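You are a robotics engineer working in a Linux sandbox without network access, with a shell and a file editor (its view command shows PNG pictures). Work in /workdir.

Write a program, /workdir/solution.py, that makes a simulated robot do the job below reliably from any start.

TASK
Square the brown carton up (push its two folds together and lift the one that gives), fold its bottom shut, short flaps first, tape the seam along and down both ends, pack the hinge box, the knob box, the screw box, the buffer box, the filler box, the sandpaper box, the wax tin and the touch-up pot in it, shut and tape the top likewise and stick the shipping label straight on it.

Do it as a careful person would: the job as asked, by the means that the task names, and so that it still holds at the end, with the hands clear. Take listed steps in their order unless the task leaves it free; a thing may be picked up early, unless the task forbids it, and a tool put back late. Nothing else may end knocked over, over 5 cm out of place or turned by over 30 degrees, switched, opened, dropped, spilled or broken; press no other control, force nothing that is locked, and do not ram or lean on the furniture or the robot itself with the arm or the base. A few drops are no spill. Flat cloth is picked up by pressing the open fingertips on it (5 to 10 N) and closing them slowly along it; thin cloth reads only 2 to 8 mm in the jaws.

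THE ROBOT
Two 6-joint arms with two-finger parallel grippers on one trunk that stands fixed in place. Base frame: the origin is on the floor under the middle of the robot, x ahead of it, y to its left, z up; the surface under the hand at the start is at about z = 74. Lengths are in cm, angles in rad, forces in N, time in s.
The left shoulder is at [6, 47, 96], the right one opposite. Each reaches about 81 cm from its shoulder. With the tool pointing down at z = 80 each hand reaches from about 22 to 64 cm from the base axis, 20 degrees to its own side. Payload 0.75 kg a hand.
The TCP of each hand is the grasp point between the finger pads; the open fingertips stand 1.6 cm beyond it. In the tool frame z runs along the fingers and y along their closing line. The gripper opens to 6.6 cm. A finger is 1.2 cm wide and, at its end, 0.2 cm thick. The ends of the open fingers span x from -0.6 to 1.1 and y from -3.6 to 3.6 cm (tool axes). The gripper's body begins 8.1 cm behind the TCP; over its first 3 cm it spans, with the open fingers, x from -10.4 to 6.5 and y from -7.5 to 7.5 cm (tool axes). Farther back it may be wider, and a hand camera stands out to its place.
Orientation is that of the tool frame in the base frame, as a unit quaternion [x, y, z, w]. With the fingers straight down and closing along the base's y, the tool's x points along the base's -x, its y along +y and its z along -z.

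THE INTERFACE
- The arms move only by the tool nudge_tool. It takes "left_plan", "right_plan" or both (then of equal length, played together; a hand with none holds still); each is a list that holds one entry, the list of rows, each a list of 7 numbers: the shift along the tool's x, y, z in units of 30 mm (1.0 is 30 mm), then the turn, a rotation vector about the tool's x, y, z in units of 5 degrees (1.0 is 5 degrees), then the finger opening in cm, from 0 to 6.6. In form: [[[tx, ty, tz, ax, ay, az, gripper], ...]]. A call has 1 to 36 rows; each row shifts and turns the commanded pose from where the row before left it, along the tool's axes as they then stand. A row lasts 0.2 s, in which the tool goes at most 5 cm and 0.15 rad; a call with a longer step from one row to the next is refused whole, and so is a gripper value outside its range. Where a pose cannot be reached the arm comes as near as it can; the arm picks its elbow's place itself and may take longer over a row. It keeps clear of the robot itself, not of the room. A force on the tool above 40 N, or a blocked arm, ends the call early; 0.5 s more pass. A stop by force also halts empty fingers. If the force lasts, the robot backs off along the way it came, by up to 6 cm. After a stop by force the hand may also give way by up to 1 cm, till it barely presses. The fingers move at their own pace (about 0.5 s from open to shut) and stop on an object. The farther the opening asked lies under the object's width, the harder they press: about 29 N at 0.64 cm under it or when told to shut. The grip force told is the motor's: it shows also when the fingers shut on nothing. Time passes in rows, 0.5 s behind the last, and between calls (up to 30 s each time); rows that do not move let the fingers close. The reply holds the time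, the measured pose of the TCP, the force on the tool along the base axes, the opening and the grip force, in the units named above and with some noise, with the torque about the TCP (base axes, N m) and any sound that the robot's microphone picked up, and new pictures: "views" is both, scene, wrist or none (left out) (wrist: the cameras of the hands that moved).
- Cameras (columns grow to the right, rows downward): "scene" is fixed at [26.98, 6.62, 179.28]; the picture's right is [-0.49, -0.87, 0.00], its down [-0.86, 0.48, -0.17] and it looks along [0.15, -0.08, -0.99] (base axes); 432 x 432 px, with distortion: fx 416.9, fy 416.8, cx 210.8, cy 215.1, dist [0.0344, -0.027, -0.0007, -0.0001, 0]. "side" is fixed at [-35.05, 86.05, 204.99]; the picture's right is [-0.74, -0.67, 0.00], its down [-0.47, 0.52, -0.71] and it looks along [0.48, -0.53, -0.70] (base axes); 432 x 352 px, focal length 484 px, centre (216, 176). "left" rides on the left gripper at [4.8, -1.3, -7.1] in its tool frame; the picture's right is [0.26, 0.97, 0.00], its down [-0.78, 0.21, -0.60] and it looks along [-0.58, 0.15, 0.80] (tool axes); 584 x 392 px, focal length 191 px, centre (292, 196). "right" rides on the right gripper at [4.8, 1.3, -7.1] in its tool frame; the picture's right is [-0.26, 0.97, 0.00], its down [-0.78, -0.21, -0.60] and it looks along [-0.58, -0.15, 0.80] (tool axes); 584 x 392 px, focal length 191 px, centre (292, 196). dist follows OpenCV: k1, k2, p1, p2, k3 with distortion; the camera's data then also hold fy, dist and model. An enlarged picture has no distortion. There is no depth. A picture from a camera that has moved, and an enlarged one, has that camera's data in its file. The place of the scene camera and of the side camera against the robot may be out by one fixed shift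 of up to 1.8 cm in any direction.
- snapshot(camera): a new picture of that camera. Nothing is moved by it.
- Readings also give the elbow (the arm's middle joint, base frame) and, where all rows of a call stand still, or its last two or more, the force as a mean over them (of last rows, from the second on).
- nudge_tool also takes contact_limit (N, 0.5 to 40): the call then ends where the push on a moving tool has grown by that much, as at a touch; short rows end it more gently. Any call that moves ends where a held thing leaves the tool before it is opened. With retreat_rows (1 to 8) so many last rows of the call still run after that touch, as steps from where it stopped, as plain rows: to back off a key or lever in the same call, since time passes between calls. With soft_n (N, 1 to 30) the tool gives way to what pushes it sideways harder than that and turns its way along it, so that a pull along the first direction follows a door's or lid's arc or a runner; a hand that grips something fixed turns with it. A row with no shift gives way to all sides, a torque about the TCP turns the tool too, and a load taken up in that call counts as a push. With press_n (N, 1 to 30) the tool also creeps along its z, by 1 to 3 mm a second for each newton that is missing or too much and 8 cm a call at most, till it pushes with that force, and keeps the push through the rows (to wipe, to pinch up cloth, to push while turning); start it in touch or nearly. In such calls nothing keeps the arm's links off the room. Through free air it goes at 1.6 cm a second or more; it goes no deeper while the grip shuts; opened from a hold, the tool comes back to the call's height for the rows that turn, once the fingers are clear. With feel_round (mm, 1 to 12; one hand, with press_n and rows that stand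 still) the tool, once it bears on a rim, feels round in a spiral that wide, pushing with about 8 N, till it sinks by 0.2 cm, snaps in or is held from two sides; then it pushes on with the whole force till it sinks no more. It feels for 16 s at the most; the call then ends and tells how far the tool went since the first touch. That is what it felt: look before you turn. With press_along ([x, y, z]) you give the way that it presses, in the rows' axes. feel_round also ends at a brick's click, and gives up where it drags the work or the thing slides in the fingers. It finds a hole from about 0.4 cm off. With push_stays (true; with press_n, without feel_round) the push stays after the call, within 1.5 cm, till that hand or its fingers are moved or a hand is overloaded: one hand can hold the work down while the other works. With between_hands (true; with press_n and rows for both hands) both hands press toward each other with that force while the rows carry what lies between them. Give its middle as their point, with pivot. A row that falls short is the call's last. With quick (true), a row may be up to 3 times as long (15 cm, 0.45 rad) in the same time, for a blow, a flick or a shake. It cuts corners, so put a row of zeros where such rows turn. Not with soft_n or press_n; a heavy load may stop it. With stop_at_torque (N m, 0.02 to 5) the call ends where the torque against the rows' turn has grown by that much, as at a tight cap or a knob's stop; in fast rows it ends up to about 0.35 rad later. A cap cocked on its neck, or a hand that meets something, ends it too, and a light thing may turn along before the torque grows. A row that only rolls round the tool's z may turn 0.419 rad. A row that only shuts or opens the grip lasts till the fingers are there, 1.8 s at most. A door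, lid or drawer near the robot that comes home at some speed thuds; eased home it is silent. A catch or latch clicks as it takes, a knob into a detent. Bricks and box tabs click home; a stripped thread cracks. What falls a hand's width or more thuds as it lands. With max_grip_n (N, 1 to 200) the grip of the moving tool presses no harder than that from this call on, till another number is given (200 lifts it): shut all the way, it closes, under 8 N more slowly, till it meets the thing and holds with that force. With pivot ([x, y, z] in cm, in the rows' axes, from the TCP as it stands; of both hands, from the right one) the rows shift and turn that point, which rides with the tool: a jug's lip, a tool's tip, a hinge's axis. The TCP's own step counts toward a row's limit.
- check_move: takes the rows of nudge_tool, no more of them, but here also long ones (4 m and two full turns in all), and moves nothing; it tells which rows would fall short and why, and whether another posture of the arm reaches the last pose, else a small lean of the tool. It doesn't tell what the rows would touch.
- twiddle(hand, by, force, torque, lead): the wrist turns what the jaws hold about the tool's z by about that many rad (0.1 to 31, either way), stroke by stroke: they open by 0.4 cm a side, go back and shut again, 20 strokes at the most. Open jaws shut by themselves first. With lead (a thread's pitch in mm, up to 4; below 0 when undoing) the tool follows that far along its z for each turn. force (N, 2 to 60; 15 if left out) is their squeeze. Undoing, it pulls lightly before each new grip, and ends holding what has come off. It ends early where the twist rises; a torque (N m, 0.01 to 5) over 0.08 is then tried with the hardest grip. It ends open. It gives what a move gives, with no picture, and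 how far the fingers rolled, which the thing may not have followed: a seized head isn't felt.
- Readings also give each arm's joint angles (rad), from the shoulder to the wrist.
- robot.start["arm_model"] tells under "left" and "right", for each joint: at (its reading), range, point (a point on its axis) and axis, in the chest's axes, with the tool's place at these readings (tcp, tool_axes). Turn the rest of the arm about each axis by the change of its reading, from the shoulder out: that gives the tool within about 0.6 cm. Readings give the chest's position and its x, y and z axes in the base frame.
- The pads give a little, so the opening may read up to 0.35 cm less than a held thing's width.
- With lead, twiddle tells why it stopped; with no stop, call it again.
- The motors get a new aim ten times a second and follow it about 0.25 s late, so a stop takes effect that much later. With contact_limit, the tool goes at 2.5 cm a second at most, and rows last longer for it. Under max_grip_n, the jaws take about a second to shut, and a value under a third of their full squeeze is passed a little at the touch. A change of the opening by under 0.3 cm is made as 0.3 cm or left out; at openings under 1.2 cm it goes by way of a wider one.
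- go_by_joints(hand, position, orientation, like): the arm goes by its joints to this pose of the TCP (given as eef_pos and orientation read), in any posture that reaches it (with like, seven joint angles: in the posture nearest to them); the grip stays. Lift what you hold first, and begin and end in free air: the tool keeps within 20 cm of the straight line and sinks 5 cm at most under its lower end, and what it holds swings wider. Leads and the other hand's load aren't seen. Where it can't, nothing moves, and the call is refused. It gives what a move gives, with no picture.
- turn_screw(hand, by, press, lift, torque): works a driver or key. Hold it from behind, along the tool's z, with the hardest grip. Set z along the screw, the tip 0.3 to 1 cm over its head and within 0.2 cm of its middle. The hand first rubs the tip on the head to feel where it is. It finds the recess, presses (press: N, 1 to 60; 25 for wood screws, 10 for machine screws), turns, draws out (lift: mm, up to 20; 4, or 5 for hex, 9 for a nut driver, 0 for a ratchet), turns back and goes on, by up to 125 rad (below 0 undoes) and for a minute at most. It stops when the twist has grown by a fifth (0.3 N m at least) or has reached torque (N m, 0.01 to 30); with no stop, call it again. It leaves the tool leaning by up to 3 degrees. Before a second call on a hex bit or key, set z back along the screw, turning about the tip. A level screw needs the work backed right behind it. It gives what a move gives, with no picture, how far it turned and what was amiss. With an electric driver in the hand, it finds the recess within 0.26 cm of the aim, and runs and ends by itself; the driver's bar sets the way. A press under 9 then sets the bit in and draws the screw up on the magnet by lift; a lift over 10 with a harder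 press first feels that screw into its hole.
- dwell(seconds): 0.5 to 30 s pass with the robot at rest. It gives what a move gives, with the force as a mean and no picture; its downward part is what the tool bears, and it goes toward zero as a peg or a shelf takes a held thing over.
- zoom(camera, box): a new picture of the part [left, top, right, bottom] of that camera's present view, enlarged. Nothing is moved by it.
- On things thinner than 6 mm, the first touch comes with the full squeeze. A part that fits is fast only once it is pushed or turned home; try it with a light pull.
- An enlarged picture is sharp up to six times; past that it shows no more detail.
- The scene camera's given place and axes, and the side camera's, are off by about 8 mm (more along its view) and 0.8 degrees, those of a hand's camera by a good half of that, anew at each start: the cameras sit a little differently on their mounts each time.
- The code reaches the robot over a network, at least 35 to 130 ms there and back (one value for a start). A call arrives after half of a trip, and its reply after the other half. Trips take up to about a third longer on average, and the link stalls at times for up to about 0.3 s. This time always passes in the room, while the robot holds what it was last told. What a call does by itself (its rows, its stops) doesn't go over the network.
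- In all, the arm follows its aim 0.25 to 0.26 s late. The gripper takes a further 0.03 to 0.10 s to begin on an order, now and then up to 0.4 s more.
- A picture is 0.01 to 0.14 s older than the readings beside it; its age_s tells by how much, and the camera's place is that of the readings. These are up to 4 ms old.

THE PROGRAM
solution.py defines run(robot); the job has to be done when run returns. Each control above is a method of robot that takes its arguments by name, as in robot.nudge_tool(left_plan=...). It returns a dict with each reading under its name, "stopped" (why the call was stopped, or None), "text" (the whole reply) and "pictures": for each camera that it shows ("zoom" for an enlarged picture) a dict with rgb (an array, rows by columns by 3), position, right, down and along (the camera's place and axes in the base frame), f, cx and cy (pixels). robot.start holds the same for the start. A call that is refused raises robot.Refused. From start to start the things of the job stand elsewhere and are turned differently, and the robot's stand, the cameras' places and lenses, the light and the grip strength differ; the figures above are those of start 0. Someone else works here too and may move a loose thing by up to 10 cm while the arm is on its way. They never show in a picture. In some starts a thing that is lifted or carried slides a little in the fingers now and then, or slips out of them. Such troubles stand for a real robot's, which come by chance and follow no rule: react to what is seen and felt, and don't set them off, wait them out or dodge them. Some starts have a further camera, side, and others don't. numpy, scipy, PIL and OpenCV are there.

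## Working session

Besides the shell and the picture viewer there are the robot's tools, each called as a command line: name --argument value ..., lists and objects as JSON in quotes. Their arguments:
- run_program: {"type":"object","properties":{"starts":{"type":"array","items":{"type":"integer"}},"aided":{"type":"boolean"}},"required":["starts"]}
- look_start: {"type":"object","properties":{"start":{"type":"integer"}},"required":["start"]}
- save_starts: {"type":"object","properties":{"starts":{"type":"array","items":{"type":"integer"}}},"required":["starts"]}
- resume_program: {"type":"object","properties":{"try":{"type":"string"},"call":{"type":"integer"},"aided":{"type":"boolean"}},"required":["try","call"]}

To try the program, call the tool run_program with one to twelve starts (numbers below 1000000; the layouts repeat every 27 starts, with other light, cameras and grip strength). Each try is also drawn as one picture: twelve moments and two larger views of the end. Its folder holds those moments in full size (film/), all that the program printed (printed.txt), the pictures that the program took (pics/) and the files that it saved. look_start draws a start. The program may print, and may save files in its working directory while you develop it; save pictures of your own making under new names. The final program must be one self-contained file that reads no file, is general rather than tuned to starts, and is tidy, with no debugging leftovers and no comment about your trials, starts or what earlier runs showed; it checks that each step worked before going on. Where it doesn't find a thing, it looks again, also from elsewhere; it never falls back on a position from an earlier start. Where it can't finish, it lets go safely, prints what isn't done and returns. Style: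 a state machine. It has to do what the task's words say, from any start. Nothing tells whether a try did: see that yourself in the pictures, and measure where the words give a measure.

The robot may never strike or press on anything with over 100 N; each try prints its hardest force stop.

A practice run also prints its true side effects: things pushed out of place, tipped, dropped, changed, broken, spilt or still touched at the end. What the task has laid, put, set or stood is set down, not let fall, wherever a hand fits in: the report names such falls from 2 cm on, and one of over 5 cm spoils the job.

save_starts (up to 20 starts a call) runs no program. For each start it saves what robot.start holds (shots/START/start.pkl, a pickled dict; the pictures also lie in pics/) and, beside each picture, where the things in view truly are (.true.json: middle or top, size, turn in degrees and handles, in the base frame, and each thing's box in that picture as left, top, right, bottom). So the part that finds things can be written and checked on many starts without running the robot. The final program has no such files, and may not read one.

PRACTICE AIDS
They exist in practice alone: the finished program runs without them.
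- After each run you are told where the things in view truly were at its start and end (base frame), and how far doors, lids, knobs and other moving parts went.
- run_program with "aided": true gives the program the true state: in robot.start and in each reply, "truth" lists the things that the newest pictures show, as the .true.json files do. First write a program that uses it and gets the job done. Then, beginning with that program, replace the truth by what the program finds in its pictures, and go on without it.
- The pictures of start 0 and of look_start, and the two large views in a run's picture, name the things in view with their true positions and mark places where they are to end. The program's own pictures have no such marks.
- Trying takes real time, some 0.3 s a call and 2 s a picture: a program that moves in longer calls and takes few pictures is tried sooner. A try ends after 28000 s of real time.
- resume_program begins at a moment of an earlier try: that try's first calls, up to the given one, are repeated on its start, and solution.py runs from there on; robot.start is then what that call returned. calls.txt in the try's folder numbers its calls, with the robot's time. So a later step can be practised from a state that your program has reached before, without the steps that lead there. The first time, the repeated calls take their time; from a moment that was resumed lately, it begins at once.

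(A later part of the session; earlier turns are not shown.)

View /workdir/v/a.png

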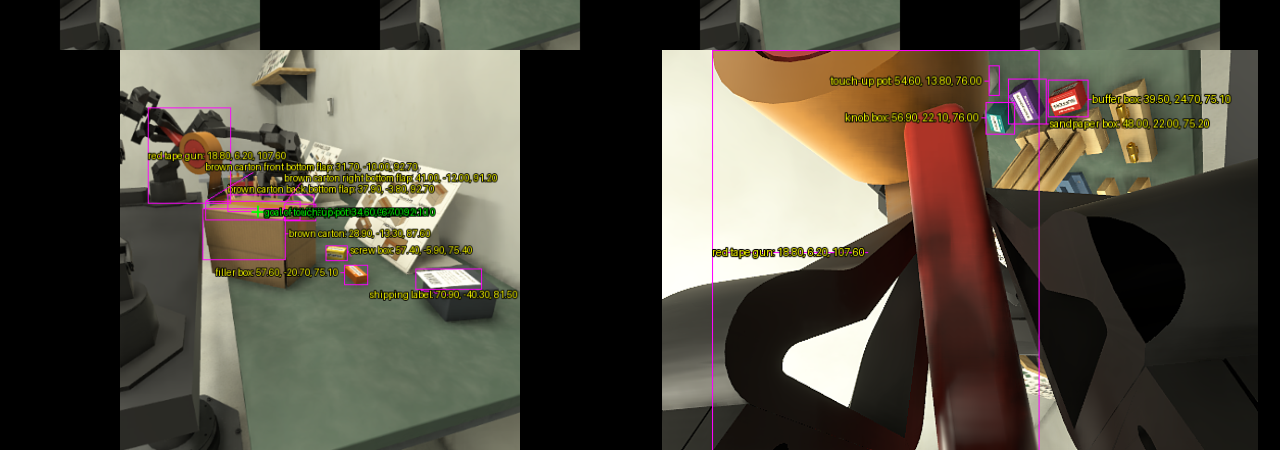

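```bash
cd /workdir && cat src/c_vision.py
```

```text
# ---------------------------------------------------------------- pictures

UNSEEN, OTHER, BENCH, CARD, GREY, WHITE, BLUE, TEAL, YELLOW, RED, ORANGE, PURPLE, GREEN = range(13)
BENCH_RGB = vec(84, 96, 79)
PALETTE = {GREY: (0, 360, 0, 0.2, 0.3), BENCH: (72, 155, 0.09, 0.4, 0.19), WHITE: (0, 360, 0, 0.2, 0.66),
           CARD: (20, 47, 0.3, 0.68, 0.17), BLUE: (200, 245, 0.4, 1, 0.1), TEAL: (158, 198, 0.36, 1, 0.1),
           YELLOW: (44, 66, 0.55, 1, 0.15), RED: (340, 372, 0.45, 1, 0.12), ORANGE: (12, 38, 0.68, 1, 0.15),
           PURPLE: (252, 300, 0.3, 1, 0.1), GREEN: (92, 145, 0.4, 1, 0.1)}
FINGERTIPS = np.array([(0.55, -3.35, TIP), (0.3, 3.6, TIP)])


def to_hsv(rgb):
    return cv2.split(cv2.cvtColor(np.float32(rgb) / 255, cv2.COLOR_RGB2HSV))


class View:
    """A hand camera's picture and the joint angles it was taken at."""

    def __init__(self, arm, picture):
        self.arm, self.rgb = arm, picture["rgb"]
        self.f, self.centre = picture["f"], vec(picture["cx"], picture["cy"])
        self.joints, self.way = inverse(arm.hand, arm.reported, arm.joints), arm.way.copy()
        self.seat = arm.reported.inv() @ Pose(picture["position"], axes(picture["along"], picture["right"]))
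        self.develop()

    def place(self):
        arm = self.arm
        self.pose = forward(arm.hand, self.joints + arm.offsets + arm.play * self.way) @ self.seat @ arm.mount
        return self.pose

    def develop(self):
        """Sorts the pixels into the colours of PALETTE: hue from, hue to, saturation from, to, least brightness."""
        hue, saturation, value = to_hsv(cv2.GaussianBlur(np.float32(self.rgb * self.arm.gain), (0, 0), 0.5))
        self.colours = np.where(value > 0.27, OTHER, UNSEEN).astype(np.uint8)
        for colour, (h0, h1, s0, s1, v0) in PALETTE.items():
            self.colours[((hue - h0) % 360 <= h1 - h0) & (saturation >= s0) & (saturation <= s1) & (value > v0)] = colour
        self.place()

    def local(self, points):
        return (points - self.pose.p) @ self.pose.R

    def pixels(self, local):
        return self.centre - 0.5 + self.f * local[..., :2] / np.maximum(local[..., 2:], 1e-3)

    def colour_at(self, points, colours=None):
        colours = self.colours if colours is None else colours
        u, v = np.moveaxis(np.round(self.pixels(self.local(points))).astype(int), -1, 0)
        height, width = colours.shape
        inside = (u >= 0) & (u < width) & (v >= 0) & (v < height)
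        return np.where(inside, colours[v * inside, u * inside], UNSEEN)


def balance(arm, views):
    """Sets the camera's colour gains by the green of the bench."""
    rgb = np.vstack([view.rgb for view in views])
    hue, saturation, value = to_hsv(rgb)
    arm.gain = BENCH_RGB / np.median(rgb[(abs(hue - 130) < 60) & (abs(saturation - 0.24) < 0.16) & (value > 0.2)], axis=0)


def find_fingertips(view, mask):
    pixels = np.argwhere(cv2.morphologyEx(mask, cv2.MORPH_OPEN, np.ones((2, 2))))[:, ::-1]
    found = []
    for side in (-1, 1):
        end, root = view.pixels(view.seat.inv() @ np.array([(1, side * 3.4, TIP), (2, side * 4.3, -3)]))
        near = pixels[np.linalg.norm(pixels - end, axis=1) < 35]
        reach = near @ unit(end - root)
        found.append(near[reach > reach.max() - 2].mean(axis=0))
    return np.array(found)


def match_features(views, masks):
    """Pairs of rays to the same spot: the numbers of the two views and the ray in each."""
    sift = cv2.SIFT_create(contrastThreshold=0.02, enable_precise_upscale=True)
    features, pairs = [], []
    for i, view in enumerate(views):
        free = 1 - cv2.dilate(masks[view.arm.hand], np.ones((13, 13)))
        keys, looks = sift.detectAndCompute(cv2.cvtColor(view.rgb, cv2.COLOR_RGB2GRAY), free)
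        if len(keys) < 10:
            continue
        rays = np.array([[*((vec(*key.pt) + 0.5 - view.centre) / view.f), 1] for key in keys])
        looks = np.sqrt(looks / looks.sum(axis=1, keepdims=True))
        for j, other_rays, other_looks in features:
            unlike = np.sqrt(np.maximum(2 - 2 * looks @ other_looks.T, 0))
            best, two = unlike.argmin(axis=1), np.partition(unlike, 1, axis=1)
            sure = (unlike.argmin(axis=0)[best] == np.arange(len(best))) & (two[:, 0] < 0.75 * two[:, 1])
            pairs += [(i, j, *rays[k], *other_rays[best[k]]) for k in np.flatnonzero(sure)]
        features.append((i, rays, looks))
    return np.array(pairs)


def ray_misses(views, pairs):
    """By how many pixels each pair of rays fails to meet."""
    places, turns = map(np.array, zip(*[(pose.p, pose.R) for pose in map(View.place, views)]))
    i, j = pairs[:, :2].astype(int).T
    a, b = np.einsum("nij,nj->ni", turns[i], pairs[:, 2:5]), np.einsum("nij,nj->ni", turns[j], pairs[:, 5:])
    base = places[j] - places[i]
    slopes = [np.einsum("nij,ni->nj", turns[k], np.cross(base, ray))[:, :2] for k, ray in ((i, b), (j, a))]
    return views[0].f * (a * np.cross(base, b)).sum(axis=1) / np.linalg.norm(np.hstack(slopes), axis=1)


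class Calibration:
    """Finds the joint offsets, gear play and camera mounts under which views taken with open fingers agree."""

    SPREAD = np.tile(np.repeat([1, 2.5, 0.12, 0.35, 0.5], [3, 3, 6, 3, 3]), 2)

    def __init__(self, views):
        self.views, self.tips, masks = views, {}, {}
        for hand in SIDE:
            own = [view for view in views if view.arm.hand == hand]
            balance(own[0].arm, own)
            masks[hand] = np.uint8(np.percentile([(view.rgb * view.arm.gain).max(axis=2) for view in own], 85, axis=0) < 78)
            self.tips[hand] = own[0], find_fingertips(own[0], masks[hand])
        self.pairs = match_features(views, masks)
        self.x = np.zeros(len(self.SPREAD))
        self.height = None
        self.solve(20, 12, 8, 5, 3, 2, 1.4, 1, 0.7, 0.7, 0.7)

    def mean_height(self):
        return np.mean([view.pose.p[2] for view in self.views])

    def misses(self, x):
        others = [x / self.SPREAD]
        for (view, seen), part in zip(self.tips.values(), x.reshape(2, -1)):
            arm, side = view.arm, -SIDE[view.arm.hand]
            arm.offsets, arm.play = part[:6], part[6:12]
            arm.mount = Pose(part[12:15], from_rotvec(np.radians(part[15:])))
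            others.append((view.pixels((view.seat @ arm.mount).inv() @ (FINGERTIPS * vec(1, side, 1))[::side]) - seen).ravel())
        rays = ray_misses(self.views, self.pairs)
        return np.concatenate([rays, *others, [(self.mean_height() - self.height) / 0.01] if self.height else []])

    def solve(self, *scales):
        count = len(self.pairs)
        for scale in scales:
            now = self.misses(self.x)
            slopes = np.array([(self.misses(self.x + step * 1e-4) - now) / 1e-4 for step in np.eye(len(self.x))])
            weights = np.r_[0.3 / (1 + (now[:count] / scale) ** 2) / max(1, scale), np.ones(len(now) - count)]
            self.x = self.x - np.linalg.solve(slopes * weights @ slopes.T, slopes @ (weights * now))
        self.agreeing = (abs(self.misses(self.x)[:count]) < 1).sum()
        for view in self.views:
            view.develop()

    def lower(self, cm):
        """Corrects a calibration under which the bench seems too high by so much."""
        self.height = self.mean_height() - 0.65 * cm
        self.solve(1, 0.7, 0.7)


# ---------------------------------------------------------------- fitting outlines

def look_of(own, partly=(), maybe=(), hiding=range(BLUE, GREEN + 1)):
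    """What each colour says for a thing being there: its own, those it partly has, may have, or may hide behind."""
    worth = np.full(GREEN + 1, -1, np.float32)
    for colours, value in ((hiding, -0.4), ((UNSEEN, OTHER, *maybe), 0), (partly, 0.05), (own, 1)):
        worth[list(colours)] = value
    return worth


class Window:
    """The part of a view in which a thing is fitted, with each pixel's worth."""

    def __init__(self, view, look, points, margin):
        self.view = view
        local = view.local(points)
        self.range = np.linalg.norm(local.mean(axis=0))
        pixels = view.pixels(np.c_[local[:, :2], np.maximum(local[:, 2], 1)])
        border = margin * view.f / max(local[:, 2].mean(), 8)
        size = view.colours.shape[::-1]
        self.low = np.clip(pixels.min(axis=0) - border, 0, size).astype(int)
        high = np.clip(pixels.max(axis=0) + border, 0, size).astype(int)
        self.worth = look[view.colours[self.low[1]:high[1], self.low[0]:high[0]]] * (local[:, 2].max() > 3)
        self.own = (self.worth == 1).sum()
        self.zoom = 1
        if self.own and max(self.worth.shape) < 110:
            self.zoom = 2
            self.worth = cv2.resize(self.worth, None, fx=2, fy=2)
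        self.weight = min(1, self.range / 25) / self.zoom ** 2

    def draw(self, shapes):
        """The outline of convex shapes, each given by its corners."""
        mask = np.zeros(self.worth.shape, np.uint8)
        for shape in shapes:
            local = self.view.local(shape)
            front = local[:, 2] > 1
            if not front.all():
                a, b = local[front][:, None], local[~front][None]
                local = np.vstack([local[front], (a + (b - a) * (1 - a[..., 2:]) / (b - a)[..., 2:]).reshape(-1, 3)])
            if len(local):
                pixels = (self.view.pixels(local) - self.low + 0.5) * self.zoom - 0.5
                cv2.fillConvexPoly(mask, cv2.convexHull(np.int32(pixels * 16)), 1, shift=4)
        return mask

    def score(self, shapes):
        mask = self.draw(shapes)
        return self.weight * cv2.mean(self.worth, mask)[0] * cv2.countNonZero(mask)

    def tally(self, shapes):
        """Inside the outline: own, alien, telling and all pixels; in a ring round it: own and telling pixels."""
        mask = self.draw(shapes)
        reach = int(1.5 * self.zoom * self.view.f / self.range)
        inside, ring = self.worth[mask > 0], self.worth[cv2.dilate(mask, np.ones((2 * reach + 1,) * 2)) > mask]
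        return self.weight * vec((inside > 0.5).sum(), (inside < -0.3).sum(), (inside != 0).sum(), len(inside),
                                 (ring > 0.5).sum(), (ring != 0).sum())


def climb(score, x, steps, halvings=4):
    """Pattern search for the highest score."""
    x, best, steps = np.array(x, float), score(x), np.diag(np.array(steps, float))
    for _ in range(halvings + 1):
        for _ in range(12):
            before = x
            for step in steps[steps.any(axis=1)]:
                for trial in (x + step, x - step):
                    value = score(trial)
                    if value > best:
                        x, best = trial, value
                        break
            if x is before:
                break
            value = score(2 * x - before)
            if value > best:
                x, best = 2 * x - before, value
        steps = steps / 2
    return best, x


def fit(views, look, model, starts, steps, margin=3.0, most=6, prior=lambda x: 0):
    """Fits model(x), a list of convex shapes, to the views; returns x and how well it matches, 1 at best."""
    points = np.vstack([shape for x in starts for shape in model(x)])
    windows = sorted((Window(view, look, points, margin) for view in views), key=lambda w: -w.own * w.weight * w.zoom ** 2)
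    windows = [window for window in windows[:most] if window.own > 15]
    if not windows:
        return np.array(starts[0], float), 0

    def score(x):
        shapes = model(x)
        return sum(window.score(shapes) for window in windows) - prior(x)

    rough = max((climb(score, x, steps, 1) for x in starts), key=lambda found: found[0])[1]
    x = climb(score, rough, np.array(steps) / 2, 3)[1]
    own, alien, known, area, spill, ring = sum(window.tally(model(x)) for window in windows)
    known = max(known, area / 3, 1)
    return x, min(1, 2.5 * own / known) - 2 * alien / known - 1.5 * spill / max(ring, 1)


def spots(views, look, z, size, near=None):
    """The likeliest places on the plane z for a thing of about this size, best first."""
    grid = np.stack(np.meshgrid(np.arange(14, 86, 0.5), np.arange(-70, 60, 0.5), [z], indexing="ij"), axis=-1)[:, :, 0]
    total, seen = 0, 0.5
    for view in views:
        colours = view.colour_at(grid)
        total, seen = total + (look[colours] == 1), seen + (colours != UNSEEN)
    plan = np.float32(total / seen)
    likely = cv2.GaussianBlur(plan, (0, 0), size * 0.6) - cv2.GaussianBlur(plan, (0, 0), size * 1.5)
    if near is not None:
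        likely[np.linalg.norm(grid[..., :2] - near[:2], axis=-1) > 16] = 0
    peaks = (likely == cv2.dilate(likely, np.ones((9, 9)))) & (likely > max(0.02, 0.15 * likely.max()))
    return grid[peaks][np.argsort(-likely[peaks])]


def find_thing(views, thing, others=(), near=None):
    """Where the thing stands on the bench, not within other things, and how well it matches there."""
    def model(x):
        pose = on_table(*x)
        return [pose @ shape for shape in thing.shapes]

    places = [spot for spot in spots(views, thing.look, TABLE + thing.mark[2], thing.patch, near)
              if all(block.distance(spot) > 1.2 for other in others for block in other.blocks())]
    found = [(0, None, 0)]
    for rank, spot in enumerate(places[:3]):
        x, match = fit(views, thing.look, model, [(*(spot - rz(yaw) @ thing.mark)[:2], yaw) for yaw in thing.yaws], thing.steps)
        if np.linalg.norm(on_table(*x) @ thing.mark - spot) < 2 + thing.patch / 2:
            found.append((match - 0.1 * rank, on_table(*x), match))
    return max(found, key=lambda one: one[0])[1:]


def refit(views, thing):
    """The thing's pose near where it was last seen, and how well it matches there."""
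    def placed(x):
        return Pose((*x[:2], thing.pose.p[2]), rz(x[2]))

    x, match = fit(views, thing.look, lambda x: [placed(x) @ shape for shape in thing.shapes],
                   [(*thing.pose.p[:2], thing.yaw)], np.array(thing.steps) * 0.7)
    return placed(x), match


def fit_carton(views, guesses, loose=(12, 12, 12, 12)):
    """The carton that fits best, starting from the guesses; `loose` tells how unsure its flaps' angles are."""
    fits = []
    for stance in dict.fromkeys(guess.stance for guess in guesses):
        starts = [guess.values for guess in guesses if guess.stance == stance]
        steps = vec(2, 2, 6, 6 * (stance != UPRIGHT), *np.multiply(loose, stance != LYING))
        x, match = fit(views, CARTON_LOOK, lambda x: Carton(stance, *x).shapes(), starts, steps, margin=9,
                       prior=lambda x: 15 * (((x - starts[0])[3:] / (steps[3:] + 1)) ** 2).sum())
        fits.append((Carton(stance, *x), match))
    return max(fits, key=lambda one: one[1])


def fit_hanging_gun(views, gun, tool, hanging):
    """The tool's pose in the frame of the gun that it holds, and how well that matches."""
    def changed(x):
        return Pose(hanging.p + vec(x[0], 0, x[1]), rz(x[3]) @ ry(x[2]) @ hanging.R)

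    def model(x):
        pose = tool @ changed(x).inv() @ Pose(-GUN_HIGH * EZ)
        return [pose @ shape for shape in (*gun.shapes, drum(ROLLER, 1.2, 0.4, 5.4))]

    x, match = fit(views, gun.look, model, [(0, 0, pivot, 0) for pivot in (0, 15)], (0.8, 0.4, 5, 2), margin=6,
                   prior=lambda x: 40 * ((x / vec(1.5, 0.5, 10, 2)) ** 2).sum())
    return changed(x), match


def seeming_rise(views, thing):
    """By how much the thing seems to stand above the bench."""
    def model(x):
        return [(on_table(*x[:3]) + EZ * x[3]) @ shape for shape in thing.shapes]

    return fit(views, thing.look, model, [(*thing.pose.p[:2], thing.yaw, 0)], (0.5, 0.5, 0, 0.5), most=10)[0][3]


# ---------------------------------------------------------------- things

class Thing:
    """Something on the bench, made of convex shapes; it is sought by a patch of its own colour at `mark`."""

    def __init__(self, name, look, shapes, mark, patch, yaws, steps=(1, 1, 12)):
        self.name, self.look, self.shapes, self.yaws, self.steps = name, look, shapes, yaws, steps
        self.mark, self.patch = vec(*mark), patch
        self.pose = None

    @property
    def yaw(self):
        return heading(self.pose.R[:, 0])

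    def blocks(self):
        return [(Block if len(shape) <= 8 else Cylinder).around(self.name, self.pose, shape) for shape in self.shapes]


class Item(Thing):
    """One of the goods; its frame lies in the middle of its underside, with x along its length."""

    def __init__(self, name, colour, size, round_=False):
        self.colour, self.round = colour, round_
        look = look_of([GREY, WHITE]) if colour == WHITE else \
            look_of([colour], [GREY, WHITE], [CARD] if colour in (ORANGE, YELLOW) else [])
        super().__init__(name, look, [], (0, 0, 0), 0, (0,) if round_ else (0, 45, 90, 135), (1, 1, 0 if round_ else 12))
        self.resize(size)

    def resize(self, size):
        self.size = self.length, self.width, self.height = size
        self.mark, self.patch = EZ * self.height * 0.8, self.width
        half = vec(self.length, self.width, 0) / 2
        self.shapes = [drum(0, half[0], 0, self.height) if self.round else corners(-half, half + EZ * self.height)]


def make_items():
    return {item.name: item for item in (
        Item("hinge box", BLUE, (7, 4.8, 3.6)), Item("knob box", TEAL, (5, 4.8, 4)),
        Item("screw box", YELLOW, (5.8, 4, 2.8)), Item("buffer box", RED, (5.5, 3.8, 2.2)),
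        Item("filler box", ORANGE, (7, 3.4, 2.2)), Item("sandpaper box", PURPLE, (7, 4.8, 2.5)),
        Item("wax tin", GREEN, (5, 5, 2.6), True), Item("touch-up pot", WHITE, (4.4, 4.4, 4), True))}


class Gun(Thing):
    def __init__(self):
        shapes = [drum(ROLL, ROLL_RADIUS, 0.3, 5.4), corners((-15, -3, 1.2), (-1.9, -0.5, 4.6))]
        super().__init__("tape gun", look_of([RED, ORANGE], maybe=[CARD]), shapes, ROLL + EZ * 5, 10,
                         range(-180, 180, 30), (1.2, 1.2, 10))

    def blocks(self):
        return super().blocks() + [Block.around(self.name, self.pose, corners((7, -6.4, 0), (15.4, -1, 5.8)))]


class Label(Thing):
    """The label on its feeder; x runs from its free end into the feeder."""

    def __init__(self):
        sheet = corners((-LABEL_LONG, -LABEL_WIDE, FEEDER_HIGH), (LABEL_LONG, LABEL_WIDE, FEEDER_HIGH))[::2]
        super().__init__("shipping label", look_of([WHITE], [GREY]), [sheet], EZ * FEEDER_HIGH, 8, range(-60, 90, 30))

    def blocks(self):
        return [Block.around("label feeder", self.pose, corners((-3.3, -6, 0), (8.5, 6, FEEDER_HIGH))), *super().blocks()]


CARTON_LOOK = look_of([CARD], maybe=[ORANGE, YELLOW])
FOLD_A, HINGE_B, FOLD_C, BLANK = 12.0, -12.0, -29.1, HIGH + FLAP


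class Blank(Thing):
    """The flat carton; its frame lies under the middle of the lower long wall, with y toward that wall's fold."""

    def __init__(self):
        sheet = np.array([(x, y, z) for x in (-BLANK, BLANK) for y, z in ((FOLD_A, 0.1), (FOLD_A, 0.7), (HINGE_B, 0.1), (FOLD_C, 1.1))])
        super().__init__("flat carton", CARTON_LOOK, [sheet], (0, (FOLD_A + FOLD_C) / 2, 0.8), 24, range(-60, 61, 30), (2, 2, 5))


class Clutter:
    """The rest of what stands on the bench: all room through which no view has shown the bare bench."""

    CELLS = (80, 140, 32)
    name, low, high = "clutter", vec(10, -75, TABLE + 0.5), vec(90, 65, TABLE + 32)

    def __init__(self, views, things):
        cells = np.moveaxis(np.indices(self.CELLS), 0, -1) + self.low
        bare = np.zeros(self.CELLS, int)
        for view in views:
            bare += view.colour_at(cells, cv2.morphologyEx(np.uint8(view.colours == BENCH), cv2.MORPH_OPEN, np.ones((3, 3))))
        bench = np.zeros(self.CELLS[:2], np.uint8)
        seen = cv2.morphologyEx(np.uint8(bare[:, :, 0] > 1), cv2.MORPH_OPEN, np.ones((3, 3)))
        cv2.fillConvexPoly(bench, cv2.convexHull(cv2.findNonZero(seen)), 1)
        self.inland = ndimage.distance_transform_edt(bench)
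        taken = (bare[:, :, 0] == 0) & (self.inland > 2)
        for block in (block for thing in things for block in thing.blocks()):
            taken &= block.distance(cells[:, :, 0] * vec(1, 1, 0) + EZ * block.pose.p[2]) > 1.6
        taken = ndimage.binary_opening(taken, np.ones((2, 2)))
        self.solid = np.logical_and.accumulate((bare == 0) & taken[..., None], axis=2)
        self.field = np.float32(ndimage.distance_transform_edt(~self.solid) - ndimage.distance_transform_edt(self.solid)) - 0.5

    def distance(self, points):
        cells = points - self.low
        beyond = np.linalg.norm(cells - np.clip(cells, 0, np.array(self.CELLS) - 1), axis=-1)
        return ndimage.map_coordinates(self.field, np.moveaxis(cells, -1, 0), order=1, mode="nearest") + beyond

    def margin(self, points):
        """How far inside the bench's edge the points lie."""
        return ndimage.map_coordinates(self.inland, (points - self.low)[:, :2].T, order=1, mode="nearest")
```

```bash
cd /workdir; wc src/*.py; cat mk.sh; ls runs | tail -12; ls exp
```

```text
   389   1863  15122 src/a_base.py
   144    921   6458 src/b_shapes.py
   427   2557  20892 src/c_vision.py
   522   3515  25122 src/d_plan.py
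   206    835  13264 src/dev.py
   766   4081  37939 src/e_job.py
    38    121   1977 src/kin.py
    31     98   1784 src/x0.py
  2523  13991 122558 total
#!/bin/bash
cat src/[a-e]_*.py src/dev.py "$@" > solution.py; python3 -m py_compile solution.py
077_start29
077_start35
077_start47
078_start29
078_start31
078_start44
078_start47
079_start31
080_start31
081_start31
082_start31
083_start31
e1.py
e10.py
e11.py
e12.py
e13.py
e14.py
e15.py
e16.py
e17.py
e18.py
e19.py
e2.py
e20.py
e21.py
e22.py
e23.py
e24.py
e25.py
e26.py
e27.py
e28.py
e29.py
e3.py
e30.py
e31.py
e32.py
e33.py
e4.py
e4b.py
e5.py
e6.py
e7.py
e7b.py
e8.py
e9.py
g.py
p.py
q.py
tp.py
x1.py
x2.py
```

```bash
cd /workdir; sed -n 1,420p src/e_job.py
```

```text
# ---------------------------------------------------------------- hands and eyes

FOUND = 0.35


class Worker:
    """Knows what stands where, looks again when needed, and moves the arms clear of it all."""

    def __init__(self, robot):
        self.robot, self.motion = robot, Motion(robot)
        self.arms = self.motion.arms
        self.blank, self.gun, self.label, self.items = Blank(), Gun(), Label(), make_items()
        self.on_bench = [self.blank, self.gun, self.label, *self.items.values()]
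        self.fixed, self.packed = [STAND], {}
        self.carton = self.clutter = None

    def obstacles(self, *without):
        things = [thing for thing in (*self.on_bench, self.carton) if thing is not None and thing not in without]
        blocks = self.fixed + [block for thing in things for block in thing.blocks()]
        if self.carton not in without:
            blocks += [Block.around(name, self.carton.foot @ pose, self.items[name].shapes[0] * vec(0.6, 0.4, 0.7))
                       for name, pose in self.packed.items()]
        return blocks

    def go(self, **options):
        stopped = self.motion.move(**options)
        if stopped:
            raise Trouble(stopped)

    def push(self, speed=1.0, **options):
        self.go(speed=speed, free=False, **options)

    def jaws(self, **openings):
        if self.motion.jaws(rows=4, **openings):
            self.motion.jaws(rows=3, **openings)

    def travel(self, hand, pose, grip=None, posture=0):
        """Goes to the pose by a free way."""
        arm, other = self.arms[hand], self.arms[LEFT if hand == RIGHT else RIGHT]
        arm.grip = arm.grip if grip is None else grip
        path = route(arm, postures(hand, pose)[0][posture], self.obstacles() + arm_blocks(other) + [BENCH_TOP])
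        stopped = self.motion.trace({hand: path}, free=arm.load is None)
        if stopped:
            raise Trouble(stopped)

    def park(self, *hands):
        for hand in hands:
            if self.arms[hand].goal.gap(PARKED[hand])[0] > 1:
                self.travel(hand, PARKED[hand], OPEN)

    def draw_back(self, hand):
        """Takes the hand out of a tight place by the freest short way."""
        arm, obstacles = self.arms[hand], self.obstacles() + [BENCH_TOP]

        def room(pose):
            q = inverse(hand, pose, arm.q)
            return clearance(arm_points(hand, q, arm.grip, arm.load), obstacles) + min(slack(q), 0)

        for _ in range(3):
            here = arm.pose
            if room(here) < 2.5:
                ways = [here.ahead(-back) + up * EZ for back, up in ((0, 6), (3, 4), (5, 1))]
                self.motion.move(**{hand: max(ways, key=lambda pose: room(pose) + room(here.toward(pose, 0.5)))}, speed=1.5, free=False)

    def see(self, *hands):
        """New views of these hands' cameras; follows up loose things that have left their places."""
        views = [View(self.arms[hand], self.robot.snapshot(camera=hand)["pictures"][hand]) for hand in hands]
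        for thing in self.on_bench:
            middle = thing.pose @ (thing.mark + patch(-1, 1, -1, 1))
            if any((view.colour_at(middle) == BENCH).mean() > 0.7 for view in views):
                self.search(thing, views, thing.pose.p)
        return views

    def look_at(self, hand, target, eyes):
        other = self.arms[LEFT if hand == RIGHT else RIGHT]
        merit, pose = vantage(self.arms[hand], target, eyes, self.obstacles() + arm_blocks(other) + [BENCH_TOP])
        if merit < 0:
            return []
        self.travel(hand, pose, OPEN)
        return self.see(hand)

    def search(self, thing, views, near=None):
        others = [other for other in self.on_bench if other.pose and other not in (thing, self.blank) and thing is not self.blank]
        pose, match = find_thing(views, thing, others, near)
        if match > FOUND:
            thing.pose = pose
        return match > FOUND

    def follow(self, thing, views):
        """Measures the thing anew in these views; tells whether they show it near its place."""
        pose, match = refit(views, thing)
        if match > FOUND + 0.1 and pose.gap(thing.pose)[0] < 2.5:
            thing.pose = pose
            return True
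        return self.search(thing, views, thing.pose.p)

    def locate(self, thing, views=()):
        """Finds the thing: in these views, else from above its last place, else all over the bench."""
        views = list(views)
        if views and self.follow(thing, views):
            return
        free = [hand for hand in SIDE if self.arms[hand].load is None]
        target = thing.pose @ thing.mark
        for hand in sorted(free, key=lambda hand: np.linalg.norm(shoulder(hand) - target)):
            views += self.look_at(hand, target, eyes_above(hand, target, 32))
            self.park(hand)
            if self.follow(thing, views):
                return
        for hand, x, y in product(free, (35, 55), (35, 10, -15)):
            target = vec(x, -y * SIDE[hand], TABLE)
            views += self.look_at(hand, target, eyes_above(hand, target, 34))
            if y == -15:
                self.park(hand)
        if not self.search(thing, views):
            raise Trouble(f"the {thing.name} is nowhere to be seen")

    def view_carton(self, hands, leans):
        target = self.carton.points().mean(axis=0)
        views = []
        for hand, lean in product(hands, leans):
            home = heading(shoulder(hand) - target)
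            views += self.look_at(hand, target, [target + rz(home + aside) @ ry(lean) @ EZ * distance
                                                 for aside in (-25, 0, 25) for distance in (34, 38)])
        return views

    def measure_carton(self, *guesses, hands=tuple(SIDE), loose=(12, 12, 12, 12)):
        """Looks at the carton, which should be about like one of the guesses."""
        self.carton = guesses[0]
        views = self.view_carton(hands, (28, 52))
        found, match = fit_carton(views, guesses, loose)
        if match < 0.6:
            views += self.view_carton(hands, (40, 65))
            found, match = fit_carton(views, [near for guess in guesses for near in guess.around()], loose)
        if match < 0.5:
            raise Trouble("the carton does not look as it should")
        self.carton = found
        return views

    def holds(self, hand, least, most):
        return least < self.arms[hand].opening < most


# ---------------------------------------------------------------- the job

class Job(Worker):
    """The state machine: each state is a method that does one step, checks it and names the next state."""

    def __init__(self, robot):
        super().__init__(robot)
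        self.work = self.packing = self.gun_home = self.hanging = self.taken = self.label_swing = None
        self.filled, self.moved, self.lost = set(), set(), []
        self.pinching = False
        self.undone = ["squaring the carton", "shutting the bottom", "taping the bottom", "turning the carton over",
                       "packing", "shutting the top", "taping the top", "labelling"]

    def tick(self, step):
        step = step.format("top" if self.carton.stance == UPRIGHT else "bottom")
        if step in self.undone:
            self.undone.remove(step)

    def survey(self):
        """Calibrates the arms by their cameras and finds everything on the bench."""
        views = []
        for rise, aside in ((0, 0), (4, 10), (8, -10)):
            for poses in SURVEY:
                goals = {hand: postures(hand, Pose(pose.p + rise * EZ, rz(aside * SIDE[hand]) @ pose.R))[0][0]
                         for hand, pose in zip(SIDE, poses)}
                self.motion.swing(**goals, views="wrist")
                views += [View(arm, self.motion.reply["pictures"][hand]) for hand, arm in self.arms.items()]
            calibration = Calibration(views)
            missing = [thing.name for thing in self.on_bench if not self.search(thing, views)]
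            if calibration.agreeing > 300 and not missing:
                calibration.lower(np.median([seeming_rise(views, item) for item in self.items.values()]))
                missing = [thing.name for thing in self.on_bench if not self.follow(thing, views)]
                if not missing:
                    break
        else:
            raise Trouble("the cameras do not show " + (", ".join(missing) or "enough"))
        self.clutter = Clutter(views, self.on_bench)
        self.fixed.append(self.clutter)
        self.choose_workplace()
        return "clear"

    def choose_workplace(self):
        """The carton is taped and packed where both arms reach best, as far as the bench's edge allows."""
        edge = 35 - self.clutter.margin(np.array([(35, -6, TABLE)]))[0]
        ahead = np.clip(edge - 23.5, 0, 3)
        self.work, self.packing = on_table(35.3 + ahead, -8, 55), on_table(33 + ahead, -5, 8)
        self.gun_home = self.gun.pose

    def clear(self):
        """Sets aside the goods that are in the way and slides the flat carton to where there is room to square it."""
        busy = needed_room(self.work, self.packing)
        goods = [item for item in self.items.values() if clearance(busy, item.blocks()) > 0.9]
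        plan = plan_squaring(self.blank.pose, 0, self.obstacles(self.blank, *self.items.values()), goods, True)[1]
        self.make_room(plan.room())
        if plan.blank.gap(self.blank.pose)[0] < 1.5:
            return "open_up"
        hand, (first, last) = plan_sliding(self.blank.pose, plan.blank, self.obstacles(self.blank))
        self.park(LEFT if hand == RIGHT else RIGHT)
        self.travel(hand, first + 7 * EZ, 5)
        self.push(**{hand: [first + 2.5 * EZ, first, last, last + 3 * EZ]})
        self.blank.pose = plan.blank
        self.go(**{hand: last + 16 * EZ})
        self.locate(self.blank, self.see(hand))
        return "clear"

    def make_room(self, *more):
        busy = np.vstack([needed_room(self.work, self.packing), *more])
        for _ in range(10):
            blocking = [item for item in self.items.values() if item in self.on_bench and clearance(busy, item.blocks()) < 0.9]
            if not blocking:
                return
            self.set_aside(blocking, *more)

    def set_aside(self, items, *busy):
        """Moves the one of these items that is best to take to a free place."""
        busy = np.vstack([needed_room(self.work, self.packing), *busy, self.gun_home @ patch(-22, 12, -12, 9),
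                          self.label.pose @ patch(-20, 0, -7, 7)])
        if self.blank in self.on_bench:
            busy = np.vstack([busy, self.blank.pose @ patch(-16, 16, FOLD_C - 8, FOLD_A + 4)])
        plans = [(plan_setting_aside(item, busy, self.clutter, self.obstacles(item)), item) for item in items]
        (_, pick, place), item = max(plans, key=lambda plan: plan[0][0])
        if pick is None:
            raise Trouble(f"there is no way to set the {item.name} aside")
        if self.pick(item, *pick):
            self.put_down(item, pick.hand, place @ item_grip(item, pick.pitch), place)
            return item

    def pick(self, item, hand, pitch, yaw, lean):
        """Takes the item up; tells False if it is not where the plan had it."""
        arm, grip, planned = self.arms[hand], item_grip(item, pitch, yaw, lean), item.pose
        self.park(LEFT if hand == RIGHT else RIGHT)
        self.travel(hand, item.pose @ grip + HOVER * EZ, wide_for(item, 2.2 + abs(wrap(yaw, 90)) / 20 * (not item.round)))
        self.motion.settle(hand)
        self.locate(item, self.see(hand))
        if item.round:
            item.pose = Pose(item.pose.p, planned.R)
        cm, degrees = item.pose.gap(planned)
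        if cm > 1.5 or degrees > 10 or arm.goal.gap(planned @ grip + HOVER * EZ)[0] > 1:
            return False
        grasp = item.pose @ grip
        self.go(**{hand: [grasp + 4.5 * EZ, grasp]}, speed=1.3)
        self.motion.settle(hand, tries=1)
        self.jaws(**{hand: 0})
        if not self.holds(hand, item.width - 0.9, max(item.width, item.length if item.length < 6 else 0) + 0.6):
            raise Trouble(f"the fingers missed the {item.name}")
        self.on_bench.remove(item)
        self.taken = item, hand, grasp
        arm.load = item_grip(item, pitch).inv() @ item.shapes[0]
        self.push(**{hand: grasp + HOVER * EZ}, speed=1.5)
        return True

    def let_go(self, item, hand, spare):
        if not self.holds(hand, item.width - 1.2, OPEN):
            raise Trouble(f"the {item.name} slipped out")
        self.arms[hand].load = self.taken = None
        self.jaws(**{hand: wide_for(item, spare)})

    def put_down(self, item, hand, release, place):
        self.travel(hand, release + HOVER * EZ)
        self.motion.settle(hand)
        self.push(**{hand: release + 0.1 * EZ}, speed=1.2)
        self.let_go(item, hand, 2.2)
        item.pose = place
        self.on_bench.append(item)
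        self.push(**{hand: release + HOVER * EZ}, speed=2)
        self.locate(item, self.see(hand))

    def meet_folds(self, plan):
        self.travel(RIGHT, plan.lead_way()[0], plan.gap)
        self.travel(LEFT, plan.stop_way()[0], 0)
        self.motion.settle(LEFT, RIGHT)

    def open_up(self):
        """Pushes the flat carton's two folds together and lifts the right one, which gives."""
        planned = self.blank.pose
        plan = plan_squaring(planned, 0, self.obstacles(self.blank))[1]
        self.meet_folds(plan)
        self.locate(self.blank, self.see(LEFT, RIGHT))
        if max(self.blank.pose.gap(planned)[0] - 1.5, self.blank.pose.gap(planned)[1] - 4) > 0:
            return "clear"
        plan.blank = self.blank.pose
        beside = {LEFT: plan.stop_way()[1], RIGHT: plan.lead_way()[1]}
        self.push(**{hand: pose + 2 * EZ for hand, pose in beside.items()}, speed=1.5)
        self.push(**{hand: pose + -0.6 * EZ for hand, pose in beside.items()}, speed=0.5)
        bench = {hand: arm.tip[2] for hand, arm in self.arms.items()}
        for lower, higher in ((0, 0), (0, 0.12), (0.1, -0.1), (-0.1, 0.05), (0.15, 0.2)):
            if self.gives(plan, {LEFT: bench[LEFT] + plan.CREASES[LEFT] - lower, RIGHT: bench[RIGHT] + plan.CREASES[RIGHT] + higher}):
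                self.on_bench.remove(self.blank)
                return self.bend(plan, 30)
        self.push(**{hand: pose + 7 * EZ for hand, pose in beside.items()}, speed=2)
        raise Trouble("the flat carton does not give")

    def gives(self, plan, heights):
        """Squeezes the folds with the fingertips at these heights and lifts; lets go again unless the folds come closer."""
        left, right = self.arms.values()
        plan.heights = {hand: height - TABLE for hand, height in heights.items()}
        for out in (1.3, 0.9, 0.6, 0.3, 0):
            self.push(left=plan.stop(0, out), right=plan.lead(0, out))
            for hand, arm in self.arms.items():
                plan.heights[hand] += 0.7 * (heights[hand] - arm.tip[2]) * (out < 1)
        self.push(left=plan.stop(0), right=plan.lead(0), speed=0.5)
        flat, angles = np.linalg.norm(left.tip - right.tip), np.r_[1:9, 9:31:3]
        if flat > FOLD_A - FOLD_C - 1.2 and self.squeeze() > 8:
            self.push(left=list(map(plan.stop, angles)), right=list(map(plan.lead, angles)), speed=1.5)
            if np.linalg.norm(left.tip - right.tip) < flat - 0.8:
                return True
            self.push(left=list(map(plan.stop, angles[::-2])), right=list(map(plan.lead, angles[::-2])), speed=2)
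        self.push(left=plan.stop(0, 1.6), right=plan.lead(0, 1.6))
        return False

    def square(self):
        """Takes the raised fold of the gaping carton in the open right fingers."""
        angle = 90 - self.carton.shear
        plan = plan_squaring(self.carton.foot @ Pose((0, 2 * WIDE * cosd(angle), 0)), angle, self.obstacles(self.carton))[1]
        self.meet_folds(plan)
        self.push(left=plan.stop_way()[1], right=plan.lead_way()[1], speed=1.5)
        return self.bend(plan, angle)

    def bend(self, plan, angle):
        """Leads the fold so far past square that the carton stays square."""
        angles = np.linspace(angle, plan.STOPPED, 18)
        self.carton = plan.carton(85, plan.LAST)
        self.push(left=list(map(plan.stop, angles)), right=list(map(plan.lead, angles)), speed=1.5)
        self.push(left=[self.arms[LEFT].goal + plan.blank.R @ way for way in (vec(0, 1, 2), vec(0, 4, 9))], speed=2)
        self.park(LEFT)
        self.push(right=list(map(plan.lead, np.linspace(plan.STOPPED, plan.LAST, 14))), speed=1.5)
        self.robot.dwell(seconds=6)
        self.push(right=[*map(plan.lead, np.linspace(plan.LAST, 86, 12)), plan.lead(86).ahead(-7)], speed=1.5)
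        return "assess"

    def likely_cartons(self):
        """How the carton may lie or stand, given what is done."""
        last = self.carton
        if "taping the bottom" in self.undone and last.stance == LYING:
            return [last.sheared(shear) for shear in (last.shear, 10, 45, 80)]
        if "turning the carton over" in self.undone and "taping the bottom" not in self.undone:
            return [last, Carton(BOTTOM_UP, *last.values[:3], 0, 90, 90, 90, 90), Carton(UPRIGHT, *last.values[:3])]
        standing = [last, *(last.folded(short, short, long, long) for short, long in ((0, 0), (88, 0), (88, 50), (88, 88)))]
        if "shutting the bottom" in self.undone:
            return standing + [Carton(LYING, *last.values[:2], yaw) for yaw in (0, 45)]
        return standing

    def assess(self):
        """Looks how the carton lies or stands and picks the step that comes next."""
        self.measure_carton(*self.likely_cartons())
        carton, angle = self.carton, 90 - self.carton.shear
        if carton.stance == LYING:
            if angle > 68:
                self.tick("squaring the carton")
                return "stand"
            if angle > 22:
                return "square"
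            self.blank.pose, self.carton = carton.foot @ Pose((0, 2 * WIDE * cosd(angle), 0)), None
            self.on_bench.append(self.blank)
            return "clear"
        if carton.stance == BOTTOM_UP and "taping the bottom" not in self.undone:
            return "turn_over"
        if carton.stance == UPRIGHT:
            self.tick("turning the carton over")
            if "packing" in self.undone:
                return "pack"
            if "taping the top" not in self.undone:
                return "take_label" if self.label_swing is None else "press_label"
        return self.next_fold()

    def next_fold(self):
        flaps, (cm, degrees) = self.carton.flaps, self.carton.foot.gap(self.work)
        if max(flaps[2:]) < 25 and (min(flaps[:2]) < 45 or cm > 3 or degrees > 8):
            return "fold_short"
        if min(flaps[2:]) < 33:
            return "fold_long"
        self.tick("shutting the {}")
        return "fetch_gun"

    def stand(self):
        """Stands the carton bottom up; the left hand keeps hold of its flap."""
        self.make_room()
        self.park(RIGHT)
        plan = plan_standing(self.carton, self.work, self.obstacles(self.carton))[1]
        near, grasp = plan.approach()
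        self.travel(LEFT, near, 4)
        self.motion.settle(LEFT)
        self.go(left=grasp, speed=1.5)
        self.jaws(left=0)
        self.carton = plan.goal
        carry = plan.carry()
        self.push(left=carry[0], speed=1.5)
        self.push(left=carry[1:], speed=2, spin=5)
        self.push(left=[plan.goal.top @ plan.held, plan.goal.top @ plan.pinch + -0.2 * EZ])
        self.pinching = True
        self.measure_carton(Carton(BOTTOM_UP, *plan.goal.values[:3], plan.carton.shear), hands=[RIGHT])
        return "fold_short"

    def clamp_short_flaps(self, *hands):
        """Folds these hands' short flaps in and shuts the fingers over flap and wall."""
        carton = self.carton
        for hand in hands:
            self.travel(hand, short_pusher(carton, hand, -3, 15), 6.4)
        self.go(**{hand: short_pusher(carton, hand, -2.5, 6) for hand in hands})
        self.push(**{hand: [short_pusher(carton, hand, *step, squared=ramp(k, 0, 6) * (hand == RIGHT))
                            for k, step in enumerate(SHORT_ARC)] for hand in hands})
        for hand in hands:
            self.arms[hand].grip = 4.5
        self.push(**{hand: short_pusher(carton, hand, 2.6, -4.3, 4.5, hand == RIGHT) for hand in hands})
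        self.jaws(**dict.fromkeys(hands, 0))

    def fold_short(self):
        """Folds both short flaps far in and, holding by them, moves the carton to where it is taped."""
        if self.pinching:
            self.clamp_short_flaps(RIGHT)
            self.jaws(left=3)
            self.pinching = False
            self.push(left=self.arms[LEFT].goal.ahead(-6), speed=2)
            self.measure_carton(Carton(BOTTOM_UP, *self.carton.values[:3], 2, 170, 0, 0, 0), hands=[LEFT], loose=(0, 12, 12, 12))
            self.clamp_short_flaps(LEFT)
        else:
```

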